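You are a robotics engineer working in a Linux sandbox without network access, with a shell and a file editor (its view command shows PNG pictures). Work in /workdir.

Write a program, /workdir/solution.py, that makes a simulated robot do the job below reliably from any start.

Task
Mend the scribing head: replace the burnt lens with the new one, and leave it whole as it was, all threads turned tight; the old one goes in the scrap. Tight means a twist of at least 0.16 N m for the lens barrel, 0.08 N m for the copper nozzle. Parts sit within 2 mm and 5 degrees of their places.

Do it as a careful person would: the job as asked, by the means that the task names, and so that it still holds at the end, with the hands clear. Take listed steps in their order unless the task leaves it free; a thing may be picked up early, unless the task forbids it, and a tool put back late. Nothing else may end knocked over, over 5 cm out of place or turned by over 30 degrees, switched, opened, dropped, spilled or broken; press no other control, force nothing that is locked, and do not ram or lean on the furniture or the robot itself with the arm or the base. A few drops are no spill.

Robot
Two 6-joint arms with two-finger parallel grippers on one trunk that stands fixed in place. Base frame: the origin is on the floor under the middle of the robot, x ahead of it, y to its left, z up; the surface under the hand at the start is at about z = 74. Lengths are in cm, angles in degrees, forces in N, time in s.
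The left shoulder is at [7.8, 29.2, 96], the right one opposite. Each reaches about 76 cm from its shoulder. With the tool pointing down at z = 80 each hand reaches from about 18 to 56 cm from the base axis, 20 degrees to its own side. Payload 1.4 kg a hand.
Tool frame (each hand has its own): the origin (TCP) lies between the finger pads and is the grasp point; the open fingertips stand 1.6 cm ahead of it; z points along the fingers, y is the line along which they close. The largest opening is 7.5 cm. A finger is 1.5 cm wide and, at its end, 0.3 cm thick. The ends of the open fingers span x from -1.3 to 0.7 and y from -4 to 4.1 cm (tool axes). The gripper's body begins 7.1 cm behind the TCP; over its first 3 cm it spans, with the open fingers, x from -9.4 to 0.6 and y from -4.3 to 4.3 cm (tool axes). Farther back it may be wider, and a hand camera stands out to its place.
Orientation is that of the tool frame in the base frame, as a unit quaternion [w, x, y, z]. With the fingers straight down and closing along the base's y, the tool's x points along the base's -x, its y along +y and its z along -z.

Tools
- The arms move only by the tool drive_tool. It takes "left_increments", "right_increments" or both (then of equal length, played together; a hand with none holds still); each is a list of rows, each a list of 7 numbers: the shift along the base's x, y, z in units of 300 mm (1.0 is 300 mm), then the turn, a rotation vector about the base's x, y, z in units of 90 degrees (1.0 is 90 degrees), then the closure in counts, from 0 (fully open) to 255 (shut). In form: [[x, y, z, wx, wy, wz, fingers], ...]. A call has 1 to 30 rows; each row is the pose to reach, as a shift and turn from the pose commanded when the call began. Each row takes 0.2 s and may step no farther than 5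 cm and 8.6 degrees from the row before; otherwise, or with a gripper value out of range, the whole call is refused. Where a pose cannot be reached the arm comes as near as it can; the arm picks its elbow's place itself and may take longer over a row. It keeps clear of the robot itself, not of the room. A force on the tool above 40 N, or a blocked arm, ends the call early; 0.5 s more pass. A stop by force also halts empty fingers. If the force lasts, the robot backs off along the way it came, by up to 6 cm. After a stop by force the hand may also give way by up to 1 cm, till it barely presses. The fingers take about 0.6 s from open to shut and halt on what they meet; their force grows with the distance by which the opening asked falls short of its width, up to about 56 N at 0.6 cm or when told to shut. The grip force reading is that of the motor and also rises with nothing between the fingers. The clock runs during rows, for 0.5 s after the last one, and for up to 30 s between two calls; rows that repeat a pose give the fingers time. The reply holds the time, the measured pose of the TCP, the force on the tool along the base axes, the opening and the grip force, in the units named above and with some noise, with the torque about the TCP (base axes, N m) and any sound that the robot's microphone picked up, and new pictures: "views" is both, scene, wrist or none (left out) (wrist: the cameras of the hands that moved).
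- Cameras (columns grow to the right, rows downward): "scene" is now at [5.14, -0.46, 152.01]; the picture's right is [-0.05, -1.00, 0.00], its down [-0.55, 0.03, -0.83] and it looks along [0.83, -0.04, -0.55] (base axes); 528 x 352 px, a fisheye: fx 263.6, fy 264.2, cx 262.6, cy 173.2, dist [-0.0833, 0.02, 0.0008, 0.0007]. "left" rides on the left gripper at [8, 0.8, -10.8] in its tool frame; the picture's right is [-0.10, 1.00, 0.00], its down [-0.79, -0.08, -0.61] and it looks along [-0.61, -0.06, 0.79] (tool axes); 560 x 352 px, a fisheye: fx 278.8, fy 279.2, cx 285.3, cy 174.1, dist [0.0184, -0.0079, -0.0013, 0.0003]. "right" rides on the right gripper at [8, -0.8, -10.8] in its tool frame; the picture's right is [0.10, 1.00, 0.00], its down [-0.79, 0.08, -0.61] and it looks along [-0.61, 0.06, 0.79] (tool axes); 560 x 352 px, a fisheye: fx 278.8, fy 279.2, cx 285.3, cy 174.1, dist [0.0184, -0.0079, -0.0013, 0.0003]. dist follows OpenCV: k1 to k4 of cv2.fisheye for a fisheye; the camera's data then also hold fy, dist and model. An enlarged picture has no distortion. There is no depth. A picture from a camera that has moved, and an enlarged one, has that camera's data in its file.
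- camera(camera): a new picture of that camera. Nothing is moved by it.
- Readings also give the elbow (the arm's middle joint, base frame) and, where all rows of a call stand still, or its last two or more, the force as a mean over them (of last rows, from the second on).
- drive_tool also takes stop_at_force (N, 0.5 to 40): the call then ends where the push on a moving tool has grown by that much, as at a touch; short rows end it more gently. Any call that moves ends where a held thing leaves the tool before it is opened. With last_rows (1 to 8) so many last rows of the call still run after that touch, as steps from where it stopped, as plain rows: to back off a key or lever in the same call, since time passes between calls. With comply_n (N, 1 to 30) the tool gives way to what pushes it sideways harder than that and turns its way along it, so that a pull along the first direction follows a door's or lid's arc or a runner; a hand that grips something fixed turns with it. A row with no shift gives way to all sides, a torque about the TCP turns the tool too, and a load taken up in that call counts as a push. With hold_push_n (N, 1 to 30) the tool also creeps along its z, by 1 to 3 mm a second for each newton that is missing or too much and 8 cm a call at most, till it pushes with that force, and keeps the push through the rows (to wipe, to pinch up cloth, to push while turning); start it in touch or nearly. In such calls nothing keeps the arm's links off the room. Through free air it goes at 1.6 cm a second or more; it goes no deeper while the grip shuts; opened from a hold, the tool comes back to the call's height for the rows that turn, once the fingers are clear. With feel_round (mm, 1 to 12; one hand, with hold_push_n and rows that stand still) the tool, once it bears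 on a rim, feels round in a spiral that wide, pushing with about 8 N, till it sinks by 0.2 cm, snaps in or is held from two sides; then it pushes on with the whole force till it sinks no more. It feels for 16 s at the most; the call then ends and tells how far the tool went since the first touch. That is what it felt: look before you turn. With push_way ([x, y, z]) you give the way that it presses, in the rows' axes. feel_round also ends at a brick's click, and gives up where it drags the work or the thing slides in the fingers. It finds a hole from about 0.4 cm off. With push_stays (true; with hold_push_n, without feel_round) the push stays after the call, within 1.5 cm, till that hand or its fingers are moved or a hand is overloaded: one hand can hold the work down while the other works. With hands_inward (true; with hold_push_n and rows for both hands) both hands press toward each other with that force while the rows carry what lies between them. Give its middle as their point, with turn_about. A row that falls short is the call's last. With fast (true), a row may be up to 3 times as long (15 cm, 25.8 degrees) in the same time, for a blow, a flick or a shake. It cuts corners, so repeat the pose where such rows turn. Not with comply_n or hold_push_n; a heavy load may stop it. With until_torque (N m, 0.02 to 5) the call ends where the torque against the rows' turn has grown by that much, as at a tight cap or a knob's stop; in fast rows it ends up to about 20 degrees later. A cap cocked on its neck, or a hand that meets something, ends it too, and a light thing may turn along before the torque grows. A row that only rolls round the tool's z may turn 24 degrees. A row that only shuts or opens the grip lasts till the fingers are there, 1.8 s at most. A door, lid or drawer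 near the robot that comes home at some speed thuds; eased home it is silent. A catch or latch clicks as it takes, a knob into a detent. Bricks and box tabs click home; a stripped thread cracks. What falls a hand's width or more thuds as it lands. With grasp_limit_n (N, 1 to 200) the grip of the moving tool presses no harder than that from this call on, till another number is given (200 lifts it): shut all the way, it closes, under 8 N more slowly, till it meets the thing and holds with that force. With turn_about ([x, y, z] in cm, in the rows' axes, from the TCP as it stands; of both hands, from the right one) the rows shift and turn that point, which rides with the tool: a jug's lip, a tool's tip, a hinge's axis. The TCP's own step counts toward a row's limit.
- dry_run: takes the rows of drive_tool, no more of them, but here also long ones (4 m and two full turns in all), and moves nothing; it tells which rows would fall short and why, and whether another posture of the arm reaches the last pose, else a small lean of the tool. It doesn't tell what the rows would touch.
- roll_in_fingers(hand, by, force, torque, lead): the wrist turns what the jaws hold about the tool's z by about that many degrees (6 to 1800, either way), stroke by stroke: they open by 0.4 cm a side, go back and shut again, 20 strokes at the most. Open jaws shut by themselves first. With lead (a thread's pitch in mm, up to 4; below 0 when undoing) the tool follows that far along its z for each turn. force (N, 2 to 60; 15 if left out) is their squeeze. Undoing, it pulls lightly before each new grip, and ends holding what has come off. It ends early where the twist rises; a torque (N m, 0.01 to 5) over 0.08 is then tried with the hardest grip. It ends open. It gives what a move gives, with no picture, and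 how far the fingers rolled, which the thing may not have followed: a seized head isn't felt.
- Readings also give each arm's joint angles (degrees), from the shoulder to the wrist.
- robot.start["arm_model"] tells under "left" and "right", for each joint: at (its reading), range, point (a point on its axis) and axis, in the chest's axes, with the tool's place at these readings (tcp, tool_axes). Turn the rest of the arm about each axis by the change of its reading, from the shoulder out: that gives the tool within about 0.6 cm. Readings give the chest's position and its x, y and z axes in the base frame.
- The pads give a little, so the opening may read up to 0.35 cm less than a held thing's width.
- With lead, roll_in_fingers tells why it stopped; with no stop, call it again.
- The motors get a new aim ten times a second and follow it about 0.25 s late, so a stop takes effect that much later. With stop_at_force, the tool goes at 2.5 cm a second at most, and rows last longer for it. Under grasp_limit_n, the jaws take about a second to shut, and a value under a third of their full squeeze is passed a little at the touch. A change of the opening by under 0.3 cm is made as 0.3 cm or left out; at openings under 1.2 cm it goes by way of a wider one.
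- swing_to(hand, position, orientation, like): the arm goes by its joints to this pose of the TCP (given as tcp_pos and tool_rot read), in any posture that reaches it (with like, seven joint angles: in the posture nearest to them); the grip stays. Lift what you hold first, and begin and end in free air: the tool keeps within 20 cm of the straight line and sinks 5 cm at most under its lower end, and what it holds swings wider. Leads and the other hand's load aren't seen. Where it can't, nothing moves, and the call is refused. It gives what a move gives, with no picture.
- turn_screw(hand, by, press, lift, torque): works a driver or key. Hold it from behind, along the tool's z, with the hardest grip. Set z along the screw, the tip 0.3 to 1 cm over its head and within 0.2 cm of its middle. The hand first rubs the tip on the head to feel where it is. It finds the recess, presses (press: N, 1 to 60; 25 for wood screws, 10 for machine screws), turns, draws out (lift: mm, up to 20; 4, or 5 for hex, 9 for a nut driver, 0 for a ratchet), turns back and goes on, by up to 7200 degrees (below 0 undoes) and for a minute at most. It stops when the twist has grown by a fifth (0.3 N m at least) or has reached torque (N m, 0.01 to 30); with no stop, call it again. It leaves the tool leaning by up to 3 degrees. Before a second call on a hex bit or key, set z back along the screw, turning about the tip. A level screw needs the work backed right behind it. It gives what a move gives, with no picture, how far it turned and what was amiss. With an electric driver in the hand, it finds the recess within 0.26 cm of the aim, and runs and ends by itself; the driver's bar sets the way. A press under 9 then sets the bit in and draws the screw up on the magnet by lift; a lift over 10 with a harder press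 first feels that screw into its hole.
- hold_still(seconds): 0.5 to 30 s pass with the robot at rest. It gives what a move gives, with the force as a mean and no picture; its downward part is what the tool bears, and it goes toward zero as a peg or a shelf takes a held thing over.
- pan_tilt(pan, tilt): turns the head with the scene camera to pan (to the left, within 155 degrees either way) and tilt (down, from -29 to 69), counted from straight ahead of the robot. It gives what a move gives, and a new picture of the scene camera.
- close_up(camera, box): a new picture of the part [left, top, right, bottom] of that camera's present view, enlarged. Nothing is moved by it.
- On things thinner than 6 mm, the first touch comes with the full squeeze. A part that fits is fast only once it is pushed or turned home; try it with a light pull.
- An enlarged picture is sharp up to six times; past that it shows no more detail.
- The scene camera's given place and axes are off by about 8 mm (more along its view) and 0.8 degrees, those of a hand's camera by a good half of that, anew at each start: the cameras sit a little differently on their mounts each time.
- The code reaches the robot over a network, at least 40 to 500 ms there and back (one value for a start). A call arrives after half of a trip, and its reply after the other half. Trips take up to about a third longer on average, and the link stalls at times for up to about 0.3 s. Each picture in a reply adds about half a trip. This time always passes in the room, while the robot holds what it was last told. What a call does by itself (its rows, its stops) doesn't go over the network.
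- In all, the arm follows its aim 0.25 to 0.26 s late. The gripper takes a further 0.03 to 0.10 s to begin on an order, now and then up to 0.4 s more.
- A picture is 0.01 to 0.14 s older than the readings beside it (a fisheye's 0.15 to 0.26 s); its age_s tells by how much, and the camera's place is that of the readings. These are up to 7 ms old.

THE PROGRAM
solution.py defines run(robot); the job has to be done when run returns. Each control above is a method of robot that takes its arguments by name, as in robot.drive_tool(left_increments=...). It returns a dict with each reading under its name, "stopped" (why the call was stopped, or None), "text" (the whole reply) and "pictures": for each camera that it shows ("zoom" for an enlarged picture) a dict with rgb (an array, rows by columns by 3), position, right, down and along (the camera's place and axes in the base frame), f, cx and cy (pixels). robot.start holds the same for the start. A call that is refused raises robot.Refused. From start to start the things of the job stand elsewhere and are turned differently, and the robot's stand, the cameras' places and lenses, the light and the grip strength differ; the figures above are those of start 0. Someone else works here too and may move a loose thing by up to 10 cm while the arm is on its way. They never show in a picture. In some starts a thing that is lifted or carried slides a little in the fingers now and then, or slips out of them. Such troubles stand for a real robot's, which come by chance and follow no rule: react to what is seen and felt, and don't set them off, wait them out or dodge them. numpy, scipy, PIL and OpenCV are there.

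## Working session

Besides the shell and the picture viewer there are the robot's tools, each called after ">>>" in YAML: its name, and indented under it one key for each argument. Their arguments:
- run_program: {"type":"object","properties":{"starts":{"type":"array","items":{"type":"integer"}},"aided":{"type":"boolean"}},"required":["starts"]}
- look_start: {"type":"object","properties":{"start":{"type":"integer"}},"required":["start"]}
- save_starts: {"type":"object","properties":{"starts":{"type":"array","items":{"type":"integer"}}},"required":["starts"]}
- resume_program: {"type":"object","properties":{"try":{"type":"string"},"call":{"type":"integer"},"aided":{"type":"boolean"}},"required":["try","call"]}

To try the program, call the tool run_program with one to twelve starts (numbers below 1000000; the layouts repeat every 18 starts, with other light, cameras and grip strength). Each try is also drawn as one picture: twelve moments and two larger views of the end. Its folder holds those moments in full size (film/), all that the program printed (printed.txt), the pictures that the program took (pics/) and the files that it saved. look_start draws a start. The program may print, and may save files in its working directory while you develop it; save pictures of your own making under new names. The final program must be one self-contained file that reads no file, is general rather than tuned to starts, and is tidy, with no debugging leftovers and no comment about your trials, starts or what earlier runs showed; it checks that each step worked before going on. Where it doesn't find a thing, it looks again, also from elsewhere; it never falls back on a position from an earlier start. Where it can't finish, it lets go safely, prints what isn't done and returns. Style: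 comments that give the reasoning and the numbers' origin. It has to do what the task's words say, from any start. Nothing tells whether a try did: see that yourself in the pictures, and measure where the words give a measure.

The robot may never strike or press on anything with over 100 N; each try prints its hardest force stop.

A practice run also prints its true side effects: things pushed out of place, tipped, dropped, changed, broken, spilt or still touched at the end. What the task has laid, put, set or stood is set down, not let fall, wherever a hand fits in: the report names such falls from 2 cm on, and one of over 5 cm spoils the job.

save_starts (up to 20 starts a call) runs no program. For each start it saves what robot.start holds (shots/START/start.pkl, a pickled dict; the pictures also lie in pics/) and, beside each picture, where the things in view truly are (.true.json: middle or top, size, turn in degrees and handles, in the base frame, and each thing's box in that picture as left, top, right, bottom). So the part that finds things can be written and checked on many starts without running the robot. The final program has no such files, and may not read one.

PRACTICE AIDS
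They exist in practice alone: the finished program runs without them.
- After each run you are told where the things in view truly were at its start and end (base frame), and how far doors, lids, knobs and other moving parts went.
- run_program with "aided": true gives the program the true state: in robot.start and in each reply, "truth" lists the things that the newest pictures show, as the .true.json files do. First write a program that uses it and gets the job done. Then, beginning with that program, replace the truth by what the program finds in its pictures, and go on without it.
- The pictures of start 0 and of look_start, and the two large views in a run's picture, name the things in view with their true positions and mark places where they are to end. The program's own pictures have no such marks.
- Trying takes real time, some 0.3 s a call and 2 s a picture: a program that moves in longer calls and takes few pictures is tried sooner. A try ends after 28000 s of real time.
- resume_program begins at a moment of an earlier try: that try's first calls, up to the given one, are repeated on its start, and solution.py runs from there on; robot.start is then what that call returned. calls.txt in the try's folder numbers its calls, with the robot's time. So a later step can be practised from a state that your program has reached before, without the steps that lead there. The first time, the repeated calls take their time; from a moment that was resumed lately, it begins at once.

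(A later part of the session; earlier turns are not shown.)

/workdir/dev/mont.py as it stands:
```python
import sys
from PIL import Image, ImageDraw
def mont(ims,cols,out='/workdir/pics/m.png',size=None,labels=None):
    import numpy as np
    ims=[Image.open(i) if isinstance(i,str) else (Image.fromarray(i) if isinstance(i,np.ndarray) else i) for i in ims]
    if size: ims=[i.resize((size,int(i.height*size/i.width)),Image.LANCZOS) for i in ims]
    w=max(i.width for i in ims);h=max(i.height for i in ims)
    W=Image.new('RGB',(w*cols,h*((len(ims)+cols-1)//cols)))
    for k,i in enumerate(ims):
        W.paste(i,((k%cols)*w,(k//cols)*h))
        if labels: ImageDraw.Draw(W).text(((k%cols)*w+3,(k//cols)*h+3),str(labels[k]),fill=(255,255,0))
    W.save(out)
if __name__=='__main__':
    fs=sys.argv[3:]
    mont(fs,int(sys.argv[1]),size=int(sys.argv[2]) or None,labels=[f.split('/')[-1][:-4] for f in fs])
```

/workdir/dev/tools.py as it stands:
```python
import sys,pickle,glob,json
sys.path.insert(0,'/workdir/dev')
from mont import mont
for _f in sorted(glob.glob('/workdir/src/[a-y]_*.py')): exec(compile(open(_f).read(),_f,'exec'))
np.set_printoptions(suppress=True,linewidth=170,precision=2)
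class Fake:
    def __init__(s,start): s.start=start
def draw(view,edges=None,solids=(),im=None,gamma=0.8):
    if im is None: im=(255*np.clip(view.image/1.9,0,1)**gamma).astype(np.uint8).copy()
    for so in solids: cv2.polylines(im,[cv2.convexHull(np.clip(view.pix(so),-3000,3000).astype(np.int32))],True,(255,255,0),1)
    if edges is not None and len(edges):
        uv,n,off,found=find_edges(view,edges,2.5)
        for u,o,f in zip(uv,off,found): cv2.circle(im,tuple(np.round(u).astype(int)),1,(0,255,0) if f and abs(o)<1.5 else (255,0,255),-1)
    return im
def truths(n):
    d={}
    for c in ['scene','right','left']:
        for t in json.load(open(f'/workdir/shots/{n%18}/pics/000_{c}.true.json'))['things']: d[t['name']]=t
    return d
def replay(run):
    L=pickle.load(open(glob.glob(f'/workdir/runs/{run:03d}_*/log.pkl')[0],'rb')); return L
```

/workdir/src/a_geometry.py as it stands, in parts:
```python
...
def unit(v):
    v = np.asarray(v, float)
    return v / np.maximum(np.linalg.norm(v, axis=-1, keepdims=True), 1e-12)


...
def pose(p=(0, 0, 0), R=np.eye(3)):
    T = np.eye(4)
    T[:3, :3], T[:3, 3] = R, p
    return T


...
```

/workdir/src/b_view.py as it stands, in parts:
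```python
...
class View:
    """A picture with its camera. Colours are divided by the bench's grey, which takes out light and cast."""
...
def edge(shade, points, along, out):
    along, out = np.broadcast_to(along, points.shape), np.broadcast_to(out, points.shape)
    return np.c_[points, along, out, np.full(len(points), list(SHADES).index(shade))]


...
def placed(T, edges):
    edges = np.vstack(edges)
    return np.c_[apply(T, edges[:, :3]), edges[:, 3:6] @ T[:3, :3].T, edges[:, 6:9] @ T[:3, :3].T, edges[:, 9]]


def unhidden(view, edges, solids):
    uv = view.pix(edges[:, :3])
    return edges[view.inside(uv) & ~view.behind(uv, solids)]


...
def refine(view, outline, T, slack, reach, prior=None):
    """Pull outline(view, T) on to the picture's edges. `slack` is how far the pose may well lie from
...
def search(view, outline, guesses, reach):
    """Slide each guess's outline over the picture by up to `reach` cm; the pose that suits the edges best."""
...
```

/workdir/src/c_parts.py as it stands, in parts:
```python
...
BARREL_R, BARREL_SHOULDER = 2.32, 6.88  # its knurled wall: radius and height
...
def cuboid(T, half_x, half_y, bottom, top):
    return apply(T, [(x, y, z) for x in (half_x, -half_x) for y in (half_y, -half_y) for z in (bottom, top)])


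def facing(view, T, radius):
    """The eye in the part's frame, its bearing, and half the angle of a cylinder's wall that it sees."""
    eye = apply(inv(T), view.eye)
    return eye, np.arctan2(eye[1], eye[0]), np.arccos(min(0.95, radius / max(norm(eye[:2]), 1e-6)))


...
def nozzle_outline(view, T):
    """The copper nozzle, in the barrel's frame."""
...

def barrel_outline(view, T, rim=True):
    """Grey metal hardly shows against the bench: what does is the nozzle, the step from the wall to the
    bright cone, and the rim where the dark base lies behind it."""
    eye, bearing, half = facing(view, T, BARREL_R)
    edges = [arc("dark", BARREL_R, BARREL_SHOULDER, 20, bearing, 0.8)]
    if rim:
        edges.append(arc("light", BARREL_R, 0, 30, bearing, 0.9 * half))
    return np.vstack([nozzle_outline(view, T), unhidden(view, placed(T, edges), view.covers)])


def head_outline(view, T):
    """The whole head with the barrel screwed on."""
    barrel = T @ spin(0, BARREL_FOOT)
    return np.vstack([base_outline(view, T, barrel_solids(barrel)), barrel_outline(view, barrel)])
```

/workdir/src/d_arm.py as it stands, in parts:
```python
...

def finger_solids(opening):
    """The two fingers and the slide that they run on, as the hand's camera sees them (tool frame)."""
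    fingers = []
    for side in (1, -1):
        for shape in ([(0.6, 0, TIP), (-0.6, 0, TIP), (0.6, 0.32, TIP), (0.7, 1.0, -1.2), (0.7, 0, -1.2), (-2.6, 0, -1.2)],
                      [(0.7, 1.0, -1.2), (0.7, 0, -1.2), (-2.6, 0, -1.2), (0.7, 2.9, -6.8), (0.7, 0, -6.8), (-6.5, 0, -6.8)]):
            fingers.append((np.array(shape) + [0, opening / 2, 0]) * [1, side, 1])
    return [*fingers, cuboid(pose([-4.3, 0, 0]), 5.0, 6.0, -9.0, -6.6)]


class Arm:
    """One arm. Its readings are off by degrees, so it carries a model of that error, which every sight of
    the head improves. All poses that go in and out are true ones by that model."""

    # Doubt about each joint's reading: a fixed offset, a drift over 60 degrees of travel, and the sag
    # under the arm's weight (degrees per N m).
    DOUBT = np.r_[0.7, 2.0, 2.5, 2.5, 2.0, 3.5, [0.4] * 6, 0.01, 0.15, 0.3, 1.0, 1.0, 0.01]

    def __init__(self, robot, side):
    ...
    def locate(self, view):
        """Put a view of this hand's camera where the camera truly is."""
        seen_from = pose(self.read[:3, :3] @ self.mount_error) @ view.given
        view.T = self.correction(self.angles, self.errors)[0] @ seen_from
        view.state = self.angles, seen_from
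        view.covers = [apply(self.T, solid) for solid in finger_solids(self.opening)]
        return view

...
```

View /workdir/pics/m.png

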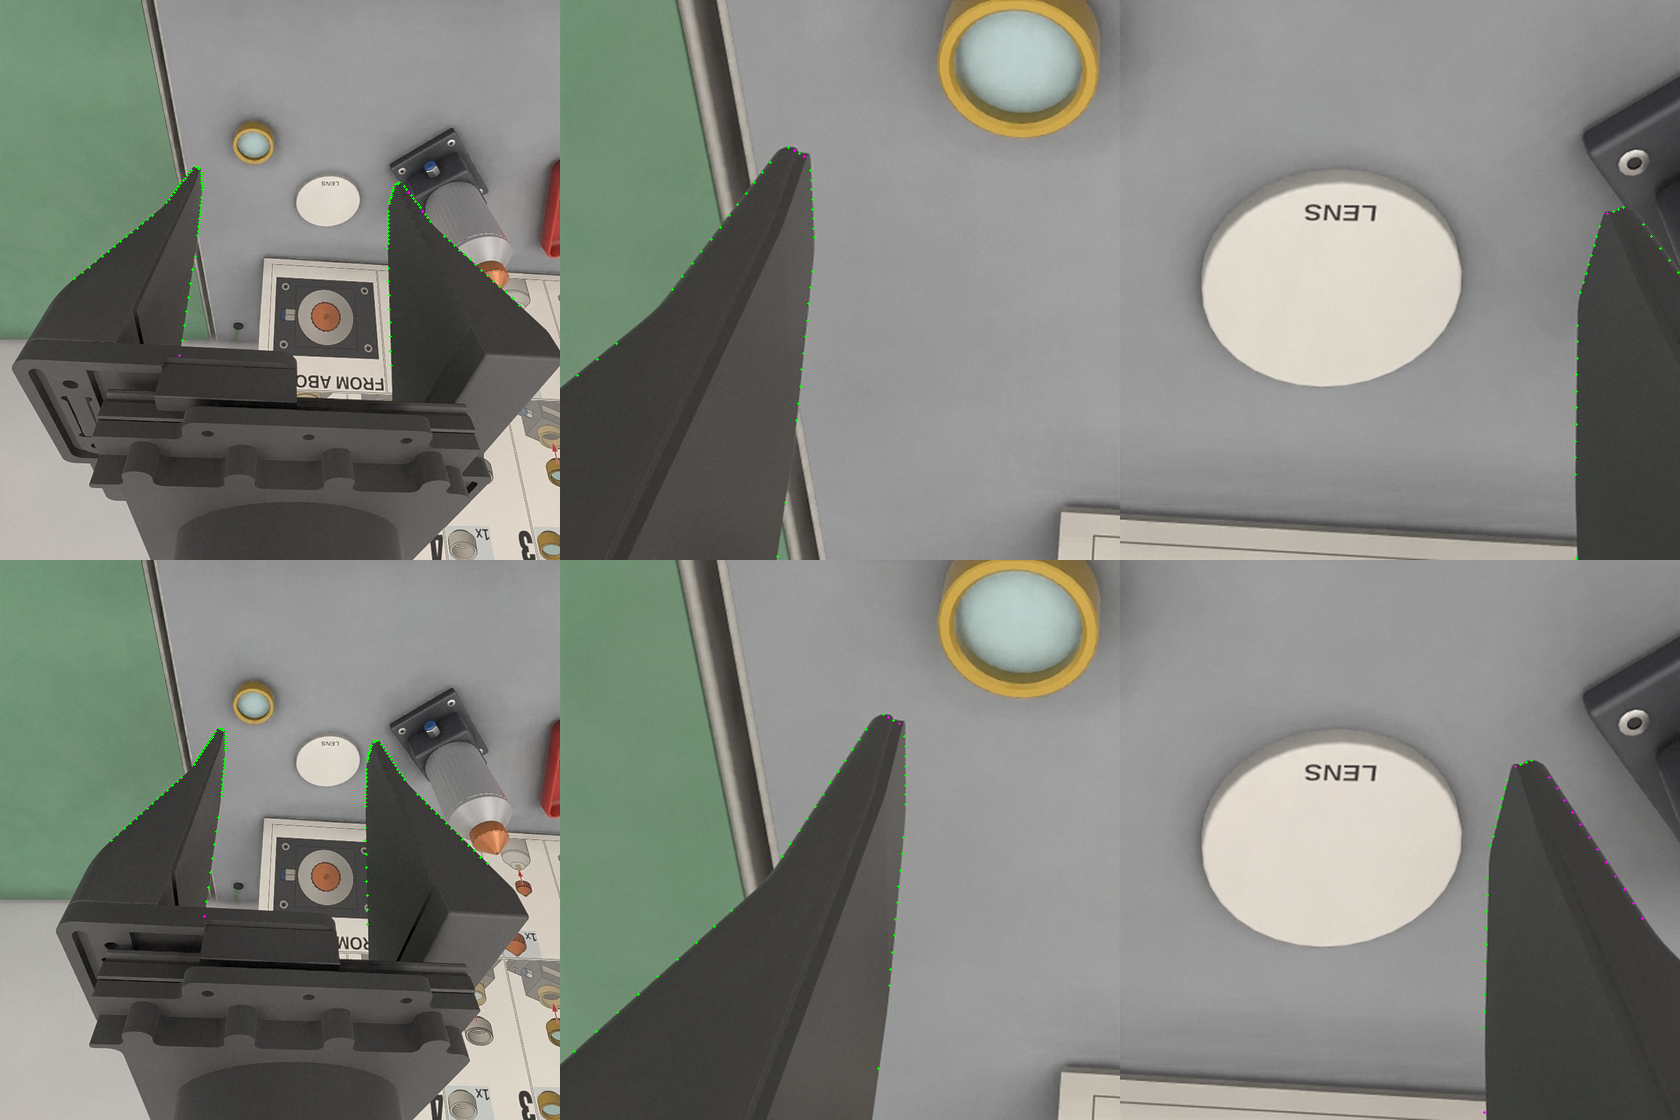

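```bash
cd /workdir; python3 - <<'EOF'
s=open('src/d_arm.py').read()
a=s.index('def finger_solids'); b=s.index('class Arm')
s=s[:a]+'''# A finger's silhouette in its camera: up the pad's far edge, over the tip and down the finger's back.
# Tool frame, with y counted from the pad's face; triangulated from pictures at several openings.
FINGER = np.array([(-5.03, 0.23, -3.41), (-1.81, -0.01, 0.12), (-0.49, -0.02, 1.56), (0.5, -0.02, 1.6),
                   (0.55, 0.26, 1.7), (0.66, 0.73, -1.2), (0.77, 2.23, -4.97)])


def finger_solids(opening):
    """The two fingers, and the slide that they run on, in the tool frame."""
    tip = np.vstack([FINGER[1:6], [(-2.9, 0.05, -1.2), (0.66, 0, -1.2)]])
    root = np.array([*tip[-3:], (0.8, 2.9, -6.7), (0.8, 0.3, -6.7), (-7.5, 0.3, -6.7)])
    fingers = [(shape + [0, opening / 2, 0]) * [1, side, 1] for side in (1, -1) for shape in (tip, root)]
    return [*fingers, cuboid(pose([-4.3, 0, 0]), 5.1, 6.0, -9.0, -6.5)]


def finger_outline(view, T, opening):
    edges = []
    for side in (1, -1):
        corners = (FINGER + [0, opening / 2, 0]) * [1, side, 1]
        outward = [(0, -side, 0)] * 3 + [(1, 0, 1)] + [(0, side, 0)] * 2
        for start, end, out, count in zip(corners, corners[1:], outward, (10, 8, 8, 5, 14, 16)):
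            points = start + np.linspace(0.15, 0.85, count)[:, None] * (end - start)
            edges.append(edge("dark", points, unit(end - start), out))
    return unhidden(view, placed(T, edges), [])


'''+s[b:]
open('src/d_arm.py','w').write(s)
s=open('src/c_parts.py').read()
a=s.index('def barrel_outline'); b=s.index('def head_outline')
s=s[:a]+'''def barrel_outline(view, T):
    """Grey metal hardly shows against the bench: what does is the nozzle, and the rim before the dark base."""
    _, bearing, half = facing(view, T, BARREL_R)
    rim = placed(T, [arc("light", BARREL_R, 0, 30, bearing, 0.9 * half)])
    return np.vstack([nozzle_outline(view, T), unhidden(view, rim, view.covers)])


'''+s[b:]
open('src/c_parts.py','w').write(s)
EOF
cd dev; cat > t4.py <<'EOF'
from tools import *
R=[]
for n in range(18):
    st=pickle.load(open(f'../shots/{n}/start.pkl','rb'))
    for side in('left','right'):
        arm=Arm(Fake(st),side); v=arm.locate(View(st['pictures'][side]))
        o=lambda v,T:finger_outline(v,T,arm.opening)
        ray=unit(arm.T[:3,3]-v.eye)
        T=search(v,o,[pose(ray*d)@arm.T for d in np.arange(-1.5,1.6,.3)],1.2)
        f=refine(v,o,T,[1,1,1,.4,.4,.4],.25,arm.T)
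        e=gap(inv(arm.T)@f.T,pose()); R.append(np.r_[e,(inv(f.T)@v.T)[:3,3]*[1,1 if side=='left' else -1,1]])
        print(n,side,e,round(f.share,2),arm.mount[:3,3],(inv(f.T)@v.T)[:3,3],arm.opening,round(float(np.median(v.rgb)),0))
R=np.array(R); print(R.mean(0),R.std(0))
EOF
python3 t4.py
```

```text
0 left [ 0.17 -0.16 -1.04  0.57  0.37 -0.19] 0.8 [  8.11   0.77 -10.83] [ 8.    0.86 -9.75] 7.51 110.0
0 right [ 0.01 -0.11 -0.28  0.28  0.6  -0.17] 0.97 [  8.03  -0.81 -10.81] [  8.13  -0.72 -10.44] 7.51 119.0
1 left [-0.34 -0.34 -0.42  0.02  0.04 -0.04] 0.98 [  8.05   0.69 -10.8 ] [  8.4    1.03 -10.37] 7.49 135.0
1 right [-0.03  0.01  0.16 -0.29  0.19  0.2 ] 0.98 [  7.95  -0.84 -10.79] [  8.02  -0.82 -10.92] 7.49 127.0
2 left [-0.27 -0.23  0.27  0.43  0.36  0.01] 0.93 [  8.06   0.87 -10.82] [  8.41   1.01 -11.04] 7.49 128.0
2 right [-0.57  0.28  0.99  0.35  0.15 -0.04] 0.98 [  7.92  -0.74 -10.62] [  8.51  -1.08 -11.57] 7.49 124.0
3 left [ 0.    0.2   0.19 -0.31  0.45  0.26] 0.96 [  7.91   0.83 -10.83] [  7.99   0.66 -10.95] 7.5 111.0
3 right [-0.57 -0.19  0.18  0.17  0.19  0.02] 0.96 [  7.95  -0.73 -10.78] [  8.56  -0.57 -10.93] 7.5 135.0
4 left [-0.17  0.11 -0.2   0.02  0.52  0.26] 0.92 [  7.92   0.79 -10.81] [  8.18   0.63 -10.53] 7.5 140.0
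4 right [ 0.04 -0.18  0.09  0.05  0.7  -0.08] 1.0 [  7.96  -0.72 -10.81] [  8.06  -0.54 -10.81] 7.5 109.0
5 left [-0.65 -0.19  0.96  0.13  0.66 -0.08] 0.99 [  7.83   0.76 -10.65] [  8.61   0.93 -11.51] 7.49 132.0
5 right [ 0.02 -0.16 -0.29  0.07  0.32  0.32] 1.0 [  7.94  -0.75 -10.82] [  7.97  -0.64 -10.49] 7.49 119.0
6 left [-0.09 -0.09  0.5   0.18  0.83 -0.18] 0.89 [  7.98   0.67 -10.81] [  8.23   0.74 -11.19] 7.51 120.0
6 right [ 0.35 -0.34 -0.49  0.31  0.62 -0.16] 0.98 [  7.95  -0.84 -10.81] [  7.72  -0.53 -10.24] 7.51 87.0
7 left [ 0.21  0.25 -0.67 -0.09  0.8   0.02] 1.0 [  7.86   0.78 -10.8 ] [  7.79   0.55 -10.02] 7.49 130.0
7 right [ 0.74 -0.12 -0.05 -0.22  0.61  0.16] 1.0 [  8.02  -0.75 -10.71] [  7.39  -0.61 -10.59] 7.49 101.0
8 left [-0.17  0.01  0.05  0.7   0.64 -0.11] 0.98 [  7.96   0.69 -10.8 ] [  8.25   0.56 -10.77] 7.51 111.0
8 right [-0.2   0.07 -0.3   0.42 -0.16  0.04] 0.99 [  7.92  -0.81 -10.8 ] [  8.09  -0.96 -10.51] 7.51 127.0
9 left [ 0.37 -0.41  0.12  0.59  0.95 -0.36] 0.94 [  8.07   0.72 -10.8 ] [  7.88   1.07 -10.8 ] 7.49 115.0
9 right [-0.74 -0.1   0.35  0.23  0.59 -0.11] 0.95 [  8.02  -0.82 -10.79] [  8.87  -0.75 -11.04] 7.49 136.0
10 left [-0.03  0.11 -0.56  0.22  0.03  0.24] 0.91 [  7.92   0.82 -10.82] [  7.95   0.64 -10.26] 7.5 116.0
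10 right [-0.54  0.29  0.13  0.21  0.74 -0.37] 0.98 [  7.97  -0.72 -10.8 ] [  8.66  -0.99 -10.81] 7.5 124.0
11 left [-0.05 -0.21  0.04  0.31  0.65 -0.06] 0.89 [  8.06   0.87 -10.79] [  8.24   1.02 -10.75] 7.5 118.0
11 right [ 0.03  0.2  -0.21 -0.15  0.53 -0.03] 0.86 [  8.03  -0.79 -10.8 ] [  8.09  -0.96 -10.52] 7.5 120.0
12 left [ 0.13  0.08 -0.53  0.62  0.67 -0.62] 0.93 [  7.98   0.68 -10.81] [  7.96   0.58 -10.19] 7.5 102.0
12 right [-0.17  0.32 -0.16 -0.08  0.41  0.  ] 1.0 [  7.94  -0.82 -10.8 ] [  8.18  -1.13 -10.59] 7.5 96.0
13 left [-0.43 -0.73 -0.88  0.58  0.47  0.28] 1.0 [  7.89   0.7  -10.8 ] [ 8.41  1.29 -9.86] 7.49 130.0
13 right [-0.01 -0.13  0.16 -0.15  0.38  0.15] 0.98 [  7.94  -0.8  -10.8 ] [  8.03  -0.66 -10.91] 7.49 116.0
14 left [-0.29  0.04 -0.22  0.22  0.47  0.24] 0.87 [  8.02   0.74 -10.78] [  8.4    0.62 -10.49] 7.51 122.0
14 right [ 0.15  0.25  0.78  0.1   0.84 -0.4 ] 0.99 [  7.99  -0.8  -10.79] [  8.01  -1.01 -11.45] 7.51 120.0
15 left [ 0.57  0.01  0.49 -0.17  0.84  0.11] 0.94 [  8.16   0.78 -10.75] [  7.76   0.8  -11.12] 7.51 115.0
15 right [-0.68 -0.17 -0.25  0.33  0.24 -0.13] 0.97 [  8.01  -0.8  -10.81] [  8.74  -0.68 -10.53] 7.51 121.0
16 left [ 0.06  0.31  0.03 -0.12  0.87  0.33] 0.91 [  7.96   0.85 -10.82] [  8.07   0.52 -10.73] 7.5 123.0
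16 right [ 0.73 -0.13 -1.29  0.22  0.66  0.2 ] 0.94 [  8.01  -0.71 -10.8 ] [ 7.4  -0.65 -9.42] 7.5 131.0
17 left [ 0.32 -0.01 -0.25  0.34  0.63 -0.  ] 0.98 [  8.06   0.69 -10.84] [  7.86   0.63 -10.51] 7.51 121.0
17 right [ 0.03 -0.28 -0.09  0.11  0.38  0.08] 0.99 [  7.98  -0.86 -10.81] [  8.02  -0.61 -10.66] 7.51 113.0
[ -0.06  -0.05  -0.07   0.17   0.51  -0.01   8.13   0.78 -10.65] [0.36 0.23 0.49 0.26 0.26 0.22 0.33 0.21 0.46]
```

```bash
cd /workdir; ls -la . src dev runs; cat src/a_geometry.py src/b_view.py
```

```text
.:
total 36
drwxr-xr-x  8 agent agent 4096 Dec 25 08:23 .
drwxr-xr-x 22 root  root  4096 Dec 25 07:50 ..
drwxr-xr-x  2 agent agent 4096 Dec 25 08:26 dev
drwxr-xr-x  2 agent agent 4096 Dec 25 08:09 pics
drwxr-xr-x  7 agent agent 4096 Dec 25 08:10 runs
drwxr-xr-x 20 agent agent 4096 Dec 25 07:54 shots
-rw-r--r--  1 agent agent 3914 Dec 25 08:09 solution.py
drwxr-xr-x  2 agent agent 4096 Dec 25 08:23 src
drwxr-xr-x  3 agent agent 4096 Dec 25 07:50 start0

dev:
total 128
drwxr-xr-x 2 agent agent  4096 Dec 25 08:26 .
drwxr-xr-x 8 agent agent  4096 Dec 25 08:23 ..
-rw-r--r-- 1 agent agent  2182 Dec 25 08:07 ba1.py
-rw-r--r-- 1 agent agent   662 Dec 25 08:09 ba2.py
-rw-r--r-- 1 agent agent 46270 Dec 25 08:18 ba3.pkl
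-rw-r--r-- 1 agent agent  5410 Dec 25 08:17 ba3.py
-rw-r--r-- 1 agent agent  1424 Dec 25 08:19 cal1.py
-rw-r--r-- 1 agent agent   738 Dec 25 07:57 e1.py
-rw-r--r-- 1 agent agent  1249 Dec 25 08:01 e2.py
-rw-r--r-- 1 agent agent  1054 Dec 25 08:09 e3.py
-rw-r--r-- 1 agent agent  2032 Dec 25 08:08 fing1.py
-rw-r--r-- 1 agent agent  2429 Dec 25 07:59 kin0.py
-rw-r--r-- 1 agent agent  2860 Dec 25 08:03 lib0.py
-rw-r--r-- 1 agent agent   808 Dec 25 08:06 mont.py
-rw-r--r-- 1 agent agent  1175 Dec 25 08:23 t1.py
-rw-r--r-- 1 agent agent   725 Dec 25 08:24 t2.py
-rw-r--r-- 1 agent agent  1596 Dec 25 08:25 t3.py
-rw-r--r-- 1 agent agent   700 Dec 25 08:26 t4.py
-rw-r--r-- 1 agent agent  1099 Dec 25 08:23 tools.py
-rw-r--r-- 1 agent agent  2247 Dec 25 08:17 vis0.py

runs:
total 28
drwxr-xr-x 7 agent agent 4096 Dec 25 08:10 .
drwxr-xr-x 8 agent agent 4096 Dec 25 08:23 ..
drwxr-xr-x 4 agent agent 4096 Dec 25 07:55 002_start0
drwxr-xr-x 4 agent agent 4096 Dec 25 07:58 003_start0
drwxr-xr-x 4 agent agent 4096 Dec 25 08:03 004_start2
drwxr-xr-x 4 agent agent 4096 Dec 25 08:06 005_start2
drwxr-xr-x 4 agent agent 4096 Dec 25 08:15 006_start2

src:
total 40
drwxr-xr-x 2 agent agent  4096 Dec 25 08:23 .
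drwxr-xr-x 8 agent agent  4096 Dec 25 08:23 ..
-rw-r--r-- 1 agent agent  2413 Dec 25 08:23 a_geometry.py
-rw-r--r-- 1 agent agent 10223 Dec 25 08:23 b_view.py
-rw-r--r-- 1 agent agent  3823 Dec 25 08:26 c_parts.py
-rw-r--r-- 1 agent agent 10099 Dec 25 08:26 d_arm.py
import cv2
import numpy as np
from scipy import ndimage
from scipy.spatial.transform import Rotation

UP = np.array([0.0, 0.0, 1.0])
BENCH = 74.0                # height of the bench top, from the task


class Trouble(Exception):
    """A step that could not be done, with the reason in words."""


# ---------------------------------------------------------------- geometry
# Lengths are in cm and angles in degrees; a pose is a 4 x 4 matrix.

def unit(v):
    v = np.asarray(v, float)
    return v / np.maximum(np.linalg.norm(v, axis=-1, keepdims=True), 1e-12)


def norm(v):
    return float(np.linalg.norm(v))


def rot(v):
    return Rotation.from_rotvec(np.array(v, float), degrees=True).as_matrix()


def rotvec(R):
    return Rotation.from_matrix(R).as_rotvec(degrees=True)


def pose(p=(0, 0, 0), R=np.eye(3)):
    T = np.eye(4)
    T[:3, :3], T[:3, 3] = R, p
    return T


def inv(T):
    return pose(-T[:3, :3].T @ T[:3, 3], T[:3, :3].T)


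def apply(T, P):
    return np.asarray(P, float) @ T[:3, :3].T + T[:3, 3]


def nudge(T, d):
    """T shifted by d[:3] and turned about its own origin by the rotation vector d[3:]."""
    return pose(T[:3, 3] + d[:3], rot(d[3:]) @ T[:3, :3])


def gap(A, B):
    """The nudge that takes B to A."""
    return np.r_[A[:3, 3] - B[:3, 3], rotvec(A[:3, :3] @ B[:3, :3].T)]


def lifted(T, height):
    return pose(UP * height) @ T


def spin(angle, z=0.0):
    """A turn about a part's own axis, and a step along it."""
    return pose(UP * z, rot(UP * angle))


def standing(xy, yaw=0.0, z=BENCH):
    return pose([xy[0], xy[1], z], rot(UP * yaw))


def yaw_of(T):
    return float(np.degrees(np.arctan2(T[1, 0], T[0, 0])))


def angle_between(a, b):
    return float(np.degrees(np.arccos(np.clip(unit(a) @ unit(b), -1, 1))))


def wrap(angle, period=360.0):
    return (angle + period / 2) % period - period / 2


def tool_pose(point, heading, lean=0.0):
    """Fingers down at `point`, the camera looking along `heading`, the tips swung forward by `lean`."""
    return pose(point, rot(UP * heading) @ rot([0, 180 - lean, 0]))


def heading_of(T):
    return float(np.degrees(np.arctan2(-T[0, 1], T[1, 1])))


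def line(A, B, step=1.0, turn=4.0):
    """Poses on the straight way from A to B, without A."""
    d = gap(B, A)
    n = int(max(1, np.ceil(norm(d[:3]) / step), np.ceil(norm(d[3:]) / turn)))
    return [nudge(A, d * i / n) for i in range(1, n + 1)]


# ---------------------------------------------------------------- pictures

# Mixes of red, green and blue in which a material stands out from what lies beside it.
SHADES = {
    "dark": (-1 / 3, -1 / 3, -1 / 3), "light": (1 / 3, 1 / 3, 1 / 3), "white": (0, 0.3, 0.7),
    "copper": (1, -0.3, -0.7), "brass": (0.6, 0.4, -1), "red": (1, -0.5, -0.5), "blue": (-1, 0, 1),
}


class View:
    """A picture with its camera. Colours are divided by the bench's grey, which takes out light and cast."""

    def __init__(self, picture):
        self.rgb = picture["rgb"]
        self.size = np.array(self.rgb.shape[1::-1])
        axes = np.array([picture["right"], picture["down"], picture["along"]]).T
        self.given = pose(picture["position"], Rotation.from_matrix(axes).as_matrix())
        self.T = self.given
        self.focal = np.array([picture["f"], picture.get("fy", picture["f"])])
        self.centre = np.array([picture["cx"], picture["cy"]])
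        self.fisheye = np.r_[np.array(picture["dist"])[::-1], 1.0] if picture.get("model") == "fisheye" else None
        pixels = self.rgb[::4, ::4].reshape(-1, 3).astype(np.float32)
        level = pixels.mean(1)
        grey = (np.ptp(pixels, axis=1) < 0.25 * pixels.max(1)) & (level > 0.5 * np.percentile(level, 90))
        self.image = self.rgb / np.median(pixels[grey] if grey.any() else pixels + 1, axis=0)
        self.covers = []        # convex sets of points that hide what lies behind them
        self._shades = {}

    @property
    def eye(self):
        return self.T[:3, 3]

    def pix(self, P):
        c = apply(inv(self.T), np.atleast_2d(P))
        if self.fisheye is None:
            return c[:, :2] / np.maximum(c[:, 2:], 0.1) * self.focal + self.centre
        r = np.maximum(np.hypot(c[:, 0], c[:, 1]), 1e-9)
        a = np.arctan2(r, c[:, 2])
        return c[:, :2] * (a * np.polyval(self.fisheye, a * a) / r)[:, None] * self.focal + self.centre

    def rays(self, uv):
        m = (np.atleast_2d(uv) - self.centre) / self.focal
        if self.fisheye is not None:
            a = r = np.maximum(np.hypot(m[:, 0], m[:, 1]), 1e-9)
            for _ in range(8):
                a = r / np.polyval(self.fisheye, a * a)
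            m = m * (np.tan(np.minimum(a, 1.5)) / r)[:, None]
        return unit(np.c_[m, np.ones(len(m))]) @ self.T[:3, :3].T

    def onto(self, uv, z):
        """Where the rays of these pixels meet the level z."""
        rays = self.rays(uv)
        return self.eye + rays * ((z - self.eye[2]) / np.minimum(rays[:, 2:], -0.02))

    def scale(self, point):
        """Pixels to the centimetre at this point."""
        across = unit(np.cross(self.T[:3, 1], point - self.eye))
        return 10 * norm(np.diff(self.pix([point, point + 0.1 * across]), axis=0))

    def inside(self, uv, border=3):
        return ((uv > border) & (uv < self.size - 1 - border)).all(-1)

    def shade(self, name, blur=0.8):
        if (name, blur) not in self._shades:
            self._shades[name, blur] = cv2.GaussianBlur(self.image @ np.float32(SHADES[name]), (0, 0), blur)
        return self._shades[name, blur]

    def behind(self, uv, solids, border=3.0):
        """Which pixels fall on the outline of one of these convex sets of points, or near it."""
        hidden = np.zeros(len(uv), bool)
        for solid in solids:
            corners = cv2.convexHull(self.pix(solid).astype(np.float32))[:, 0].astype(float)
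            sides = unit(np.roll(corners, -1, 0) - corners)
            normals = np.c_[sides[:, 1], -sides[:, 0]]
            normals *= np.sign(((corners - corners.mean(0)) * normals).sum(1))[:, None]
            hidden |= (uv @ normals.T - (corners * normals).sum(1)).max(1) < border
        return hidden


def sample(image, uv):
    return ndimage.map_coordinates(image, [uv[..., 1], uv[..., 0]], order=1, mode="nearest")


# ---------------------------------------------------------------- fitting outlines to pictures
# An outline is a table with a row for each point on a part's visible edges: the point, the edge's
# direction, the way out of the material, and the index of the shade that falls off there.

def edge(shade, points, along, out):
    along, out = np.broadcast_to(along, points.shape), np.broadcast_to(out, points.shape)
    return np.c_[points, along, out, np.full(len(points), list(SHADES).index(shade))]


def arc(shade, radius, z, count, middle=0.0, half=np.pi, centre=(0, 0), side=1):
    a = middle + half * (2 * (np.arange(count) + 0.5) / count - 1)
    out = np.c_[np.cos(a), np.sin(a), np.zeros(count)]
    return edge(shade, out * radius + [*centre, z], np.cross(UP, out), side * out)


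def bevel(shade, eye, start, end, out, radius, count):
    """The silhouette of a rounded edge whose axis runs from start to end."""
    points = start + np.linspace(0.06, 0.94, count)[:, None] * (end - start)
    along = unit(end - start)
    normal = unit(np.cross(along, points - eye))
    normal *= np.sign(normal @ out)[:, None]
    return edge(shade, points + radius * normal, along, normal)


def placed(T, edges):
    edges = np.vstack(edges)
    return np.c_[apply(T, edges[:, :3]), edges[:, 3:6] @ T[:3, :3].T, edges[:, 6:9] @ T[:3, :3].T, edges[:, 9]]


def unhidden(view, edges, solids):
    uv = view.pix(edges[:, :3])
    return edges[view.inside(uv) & ~view.behind(uv, solids)]


def in_picture(view, edges):
    """The pixels of an outline, and its outward normals there."""
    uv = view.pix(edges[:, :3])
    along = unit(view.pix(edges[:, :3] + 0.01 * edges[:, 3:6]) - uv)
    normal = np.c_[along[:, 1], -along[:, 0]]
    out = view.pix(edges[:, :3] + 0.01 * edges[:, 6:9]) - uv
    return uv, normal * np.sign((out * normal).sum(1))[:, None]


def find_edges(view, edges, reach):
    """How far along each normal, within `reach` pixels, the shade falls most steeply, and whether it does."""
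    uv, normal = in_picture(view, edges)
    steps = np.arange(-np.ceil(reach) - 1.5, np.ceil(reach) + 1.6, 0.5)
    profile = np.zeros((len(uv), len(steps)))
    for index, shade in enumerate(SHADES):
        rows = edges[:, 9] == index
        if rows.any():
            profile[rows] = sample(view.shade(shade), uv[rows, None] + steps[:, None] * normal[rows, None])
    fall, steps = profile[:, :-2] - profile[:, 2:], steps[1:-1]
    peak = (fall[:, 1:-1] >= fall[:, :-2]) & (fall[:, 1:-1] >= fall[:, 2:])
    # Near edges are favoured, and beyond a clear step more contrast counts for nothing.
    merit = np.minimum(fall[:, 1:-1], 0.12) * peak * np.exp(-0.5 * (steps[1:-1] / reach) ** 2)
    k, rows = merit.argmax(1) + 1, np.arange(len(uv))
    before, at, after = fall[rows, k - 1], fall[rows, k], fall[rows, k + 1]
    offset = steps[k] + 0.25 * np.clip((before - after) / np.minimum(before + after - 2 * at, -1e-6), -1, 1)
    return uv, normal, offset, merit.max(1) > 0.02      # 2 % of the bench's grey is above the grain


class Fit:
    """A part's pose in a view; `share` of its outline was found there, `doubt` is the pose's covariance."""

    def __init__(self, T, share=0.0, doubt=None):
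        self.T, self.share, self.doubt = T, share, doubt


def refine(view, outline, T, slack, reach, prior=None):
    """Pull outline(view, T) on to the picture's edges. `slack` is how far the pose may well lie from
    `prior` (shift and turn, in the base's axes), `reach` how far off the outline may be at first (cm)."""
    prior = T if prior is None else prior
    stiffness = np.diag(1 / np.square(slack))
    reach = max(3.0, reach * view.scale(T[:3, 3]))
    for reach in [*np.geomspace(reach, 3.0, 5), 2.5, 2.5]:
        edges = outline(view, T)
        if len(edges) < 12:
            return Fit(T)
        uv, normal, offset, found = find_edges(view, edges, reach)
        pull = np.stack([((view.pix(edges[:, :3] + 0.01 * e) - uv) * normal).sum(1) / 0.01 for e in np.eye(3)], 1)
        J = np.c_[pull, np.radians(np.cross(edges[:, :3] - T[:3, 3], pull))]
        step, strayed = np.zeros(6), gap(T, prior)
        for width in np.geomspace(reach, max(1.5, reach / 2.5), 4):
            # Neighbouring points err alike, so each counts as good to a quarter of the width only.
            miss = offset - J @ step
            weight = found / (1 + (2 * miss / width) ** 2) ** 2 / (width / 2) ** 2
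            information = J.T @ (J * weight[:, None]) + stiffness
            step = np.linalg.solve(information, J.T @ (weight * offset) - stiffness @ strayed)
        T = nudge(T, step)
    return Fit(T, float(np.mean(found & (np.abs(offset - J @ step) < 1.5))), np.linalg.inv(information))


def search(view, outline, guesses, reach):
    """Slide each guess's outline over the picture by up to `reach` cm; the pose that suits the edges best."""
    best, best_score, slopes = guesses[0], -np.inf, {}
    for T in guesses:
        edges = outline(view, T)
        if len(edges) < 12:
            continue
        edges = edges[::max(1, len(edges) // 80)]
        middle = edges[:, :3].mean(0)
        uv, normal = in_picture(view, edges)
        span = reach * view.scale(middle)
        stride = int(np.clip(span / 22, 2, 5))
        count = int(span // stride)
        shifts = stride * np.mgrid[-count:count + 1, -count:count + 1].reshape(2, -1).T
        score = np.zeros(len(shifts))
        for index in np.unique(edges[:, 9]).astype(int):
            if (index, stride) not in slopes:
                slopes[index, stride] = np.gradient(view.shade(list(SHADES)[index], 0.7 * stride))
            down, right = slopes[index, stride]
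            rows = edges[:, 9] == index
            at = np.clip(np.round(uv[rows]).astype(int)[:, None] + shifts, 0, view.size - 1)
            gx, gy = right[at[..., 1], at[..., 0]], down[at[..., 1], at[..., 0]]
            fall = -(gx * normal[rows, :1] + gy * normal[rows, 1:])
            # Edges that run another way count for little; a step of 20 % of the grey is a full one.
            score += np.clip(2 * fall - np.hypot(gx, gy), 0, 0.11 / stride).sum(0) * stride / len(edges)
        if score.max() > best_score:
            ray = view.rays(view.pix(middle) + shifts[score.argmax()])[0]
            best_score, best = score.max(), pose(view.eye + ray * norm(middle - view.eye) - middle) @ T
    return best
```

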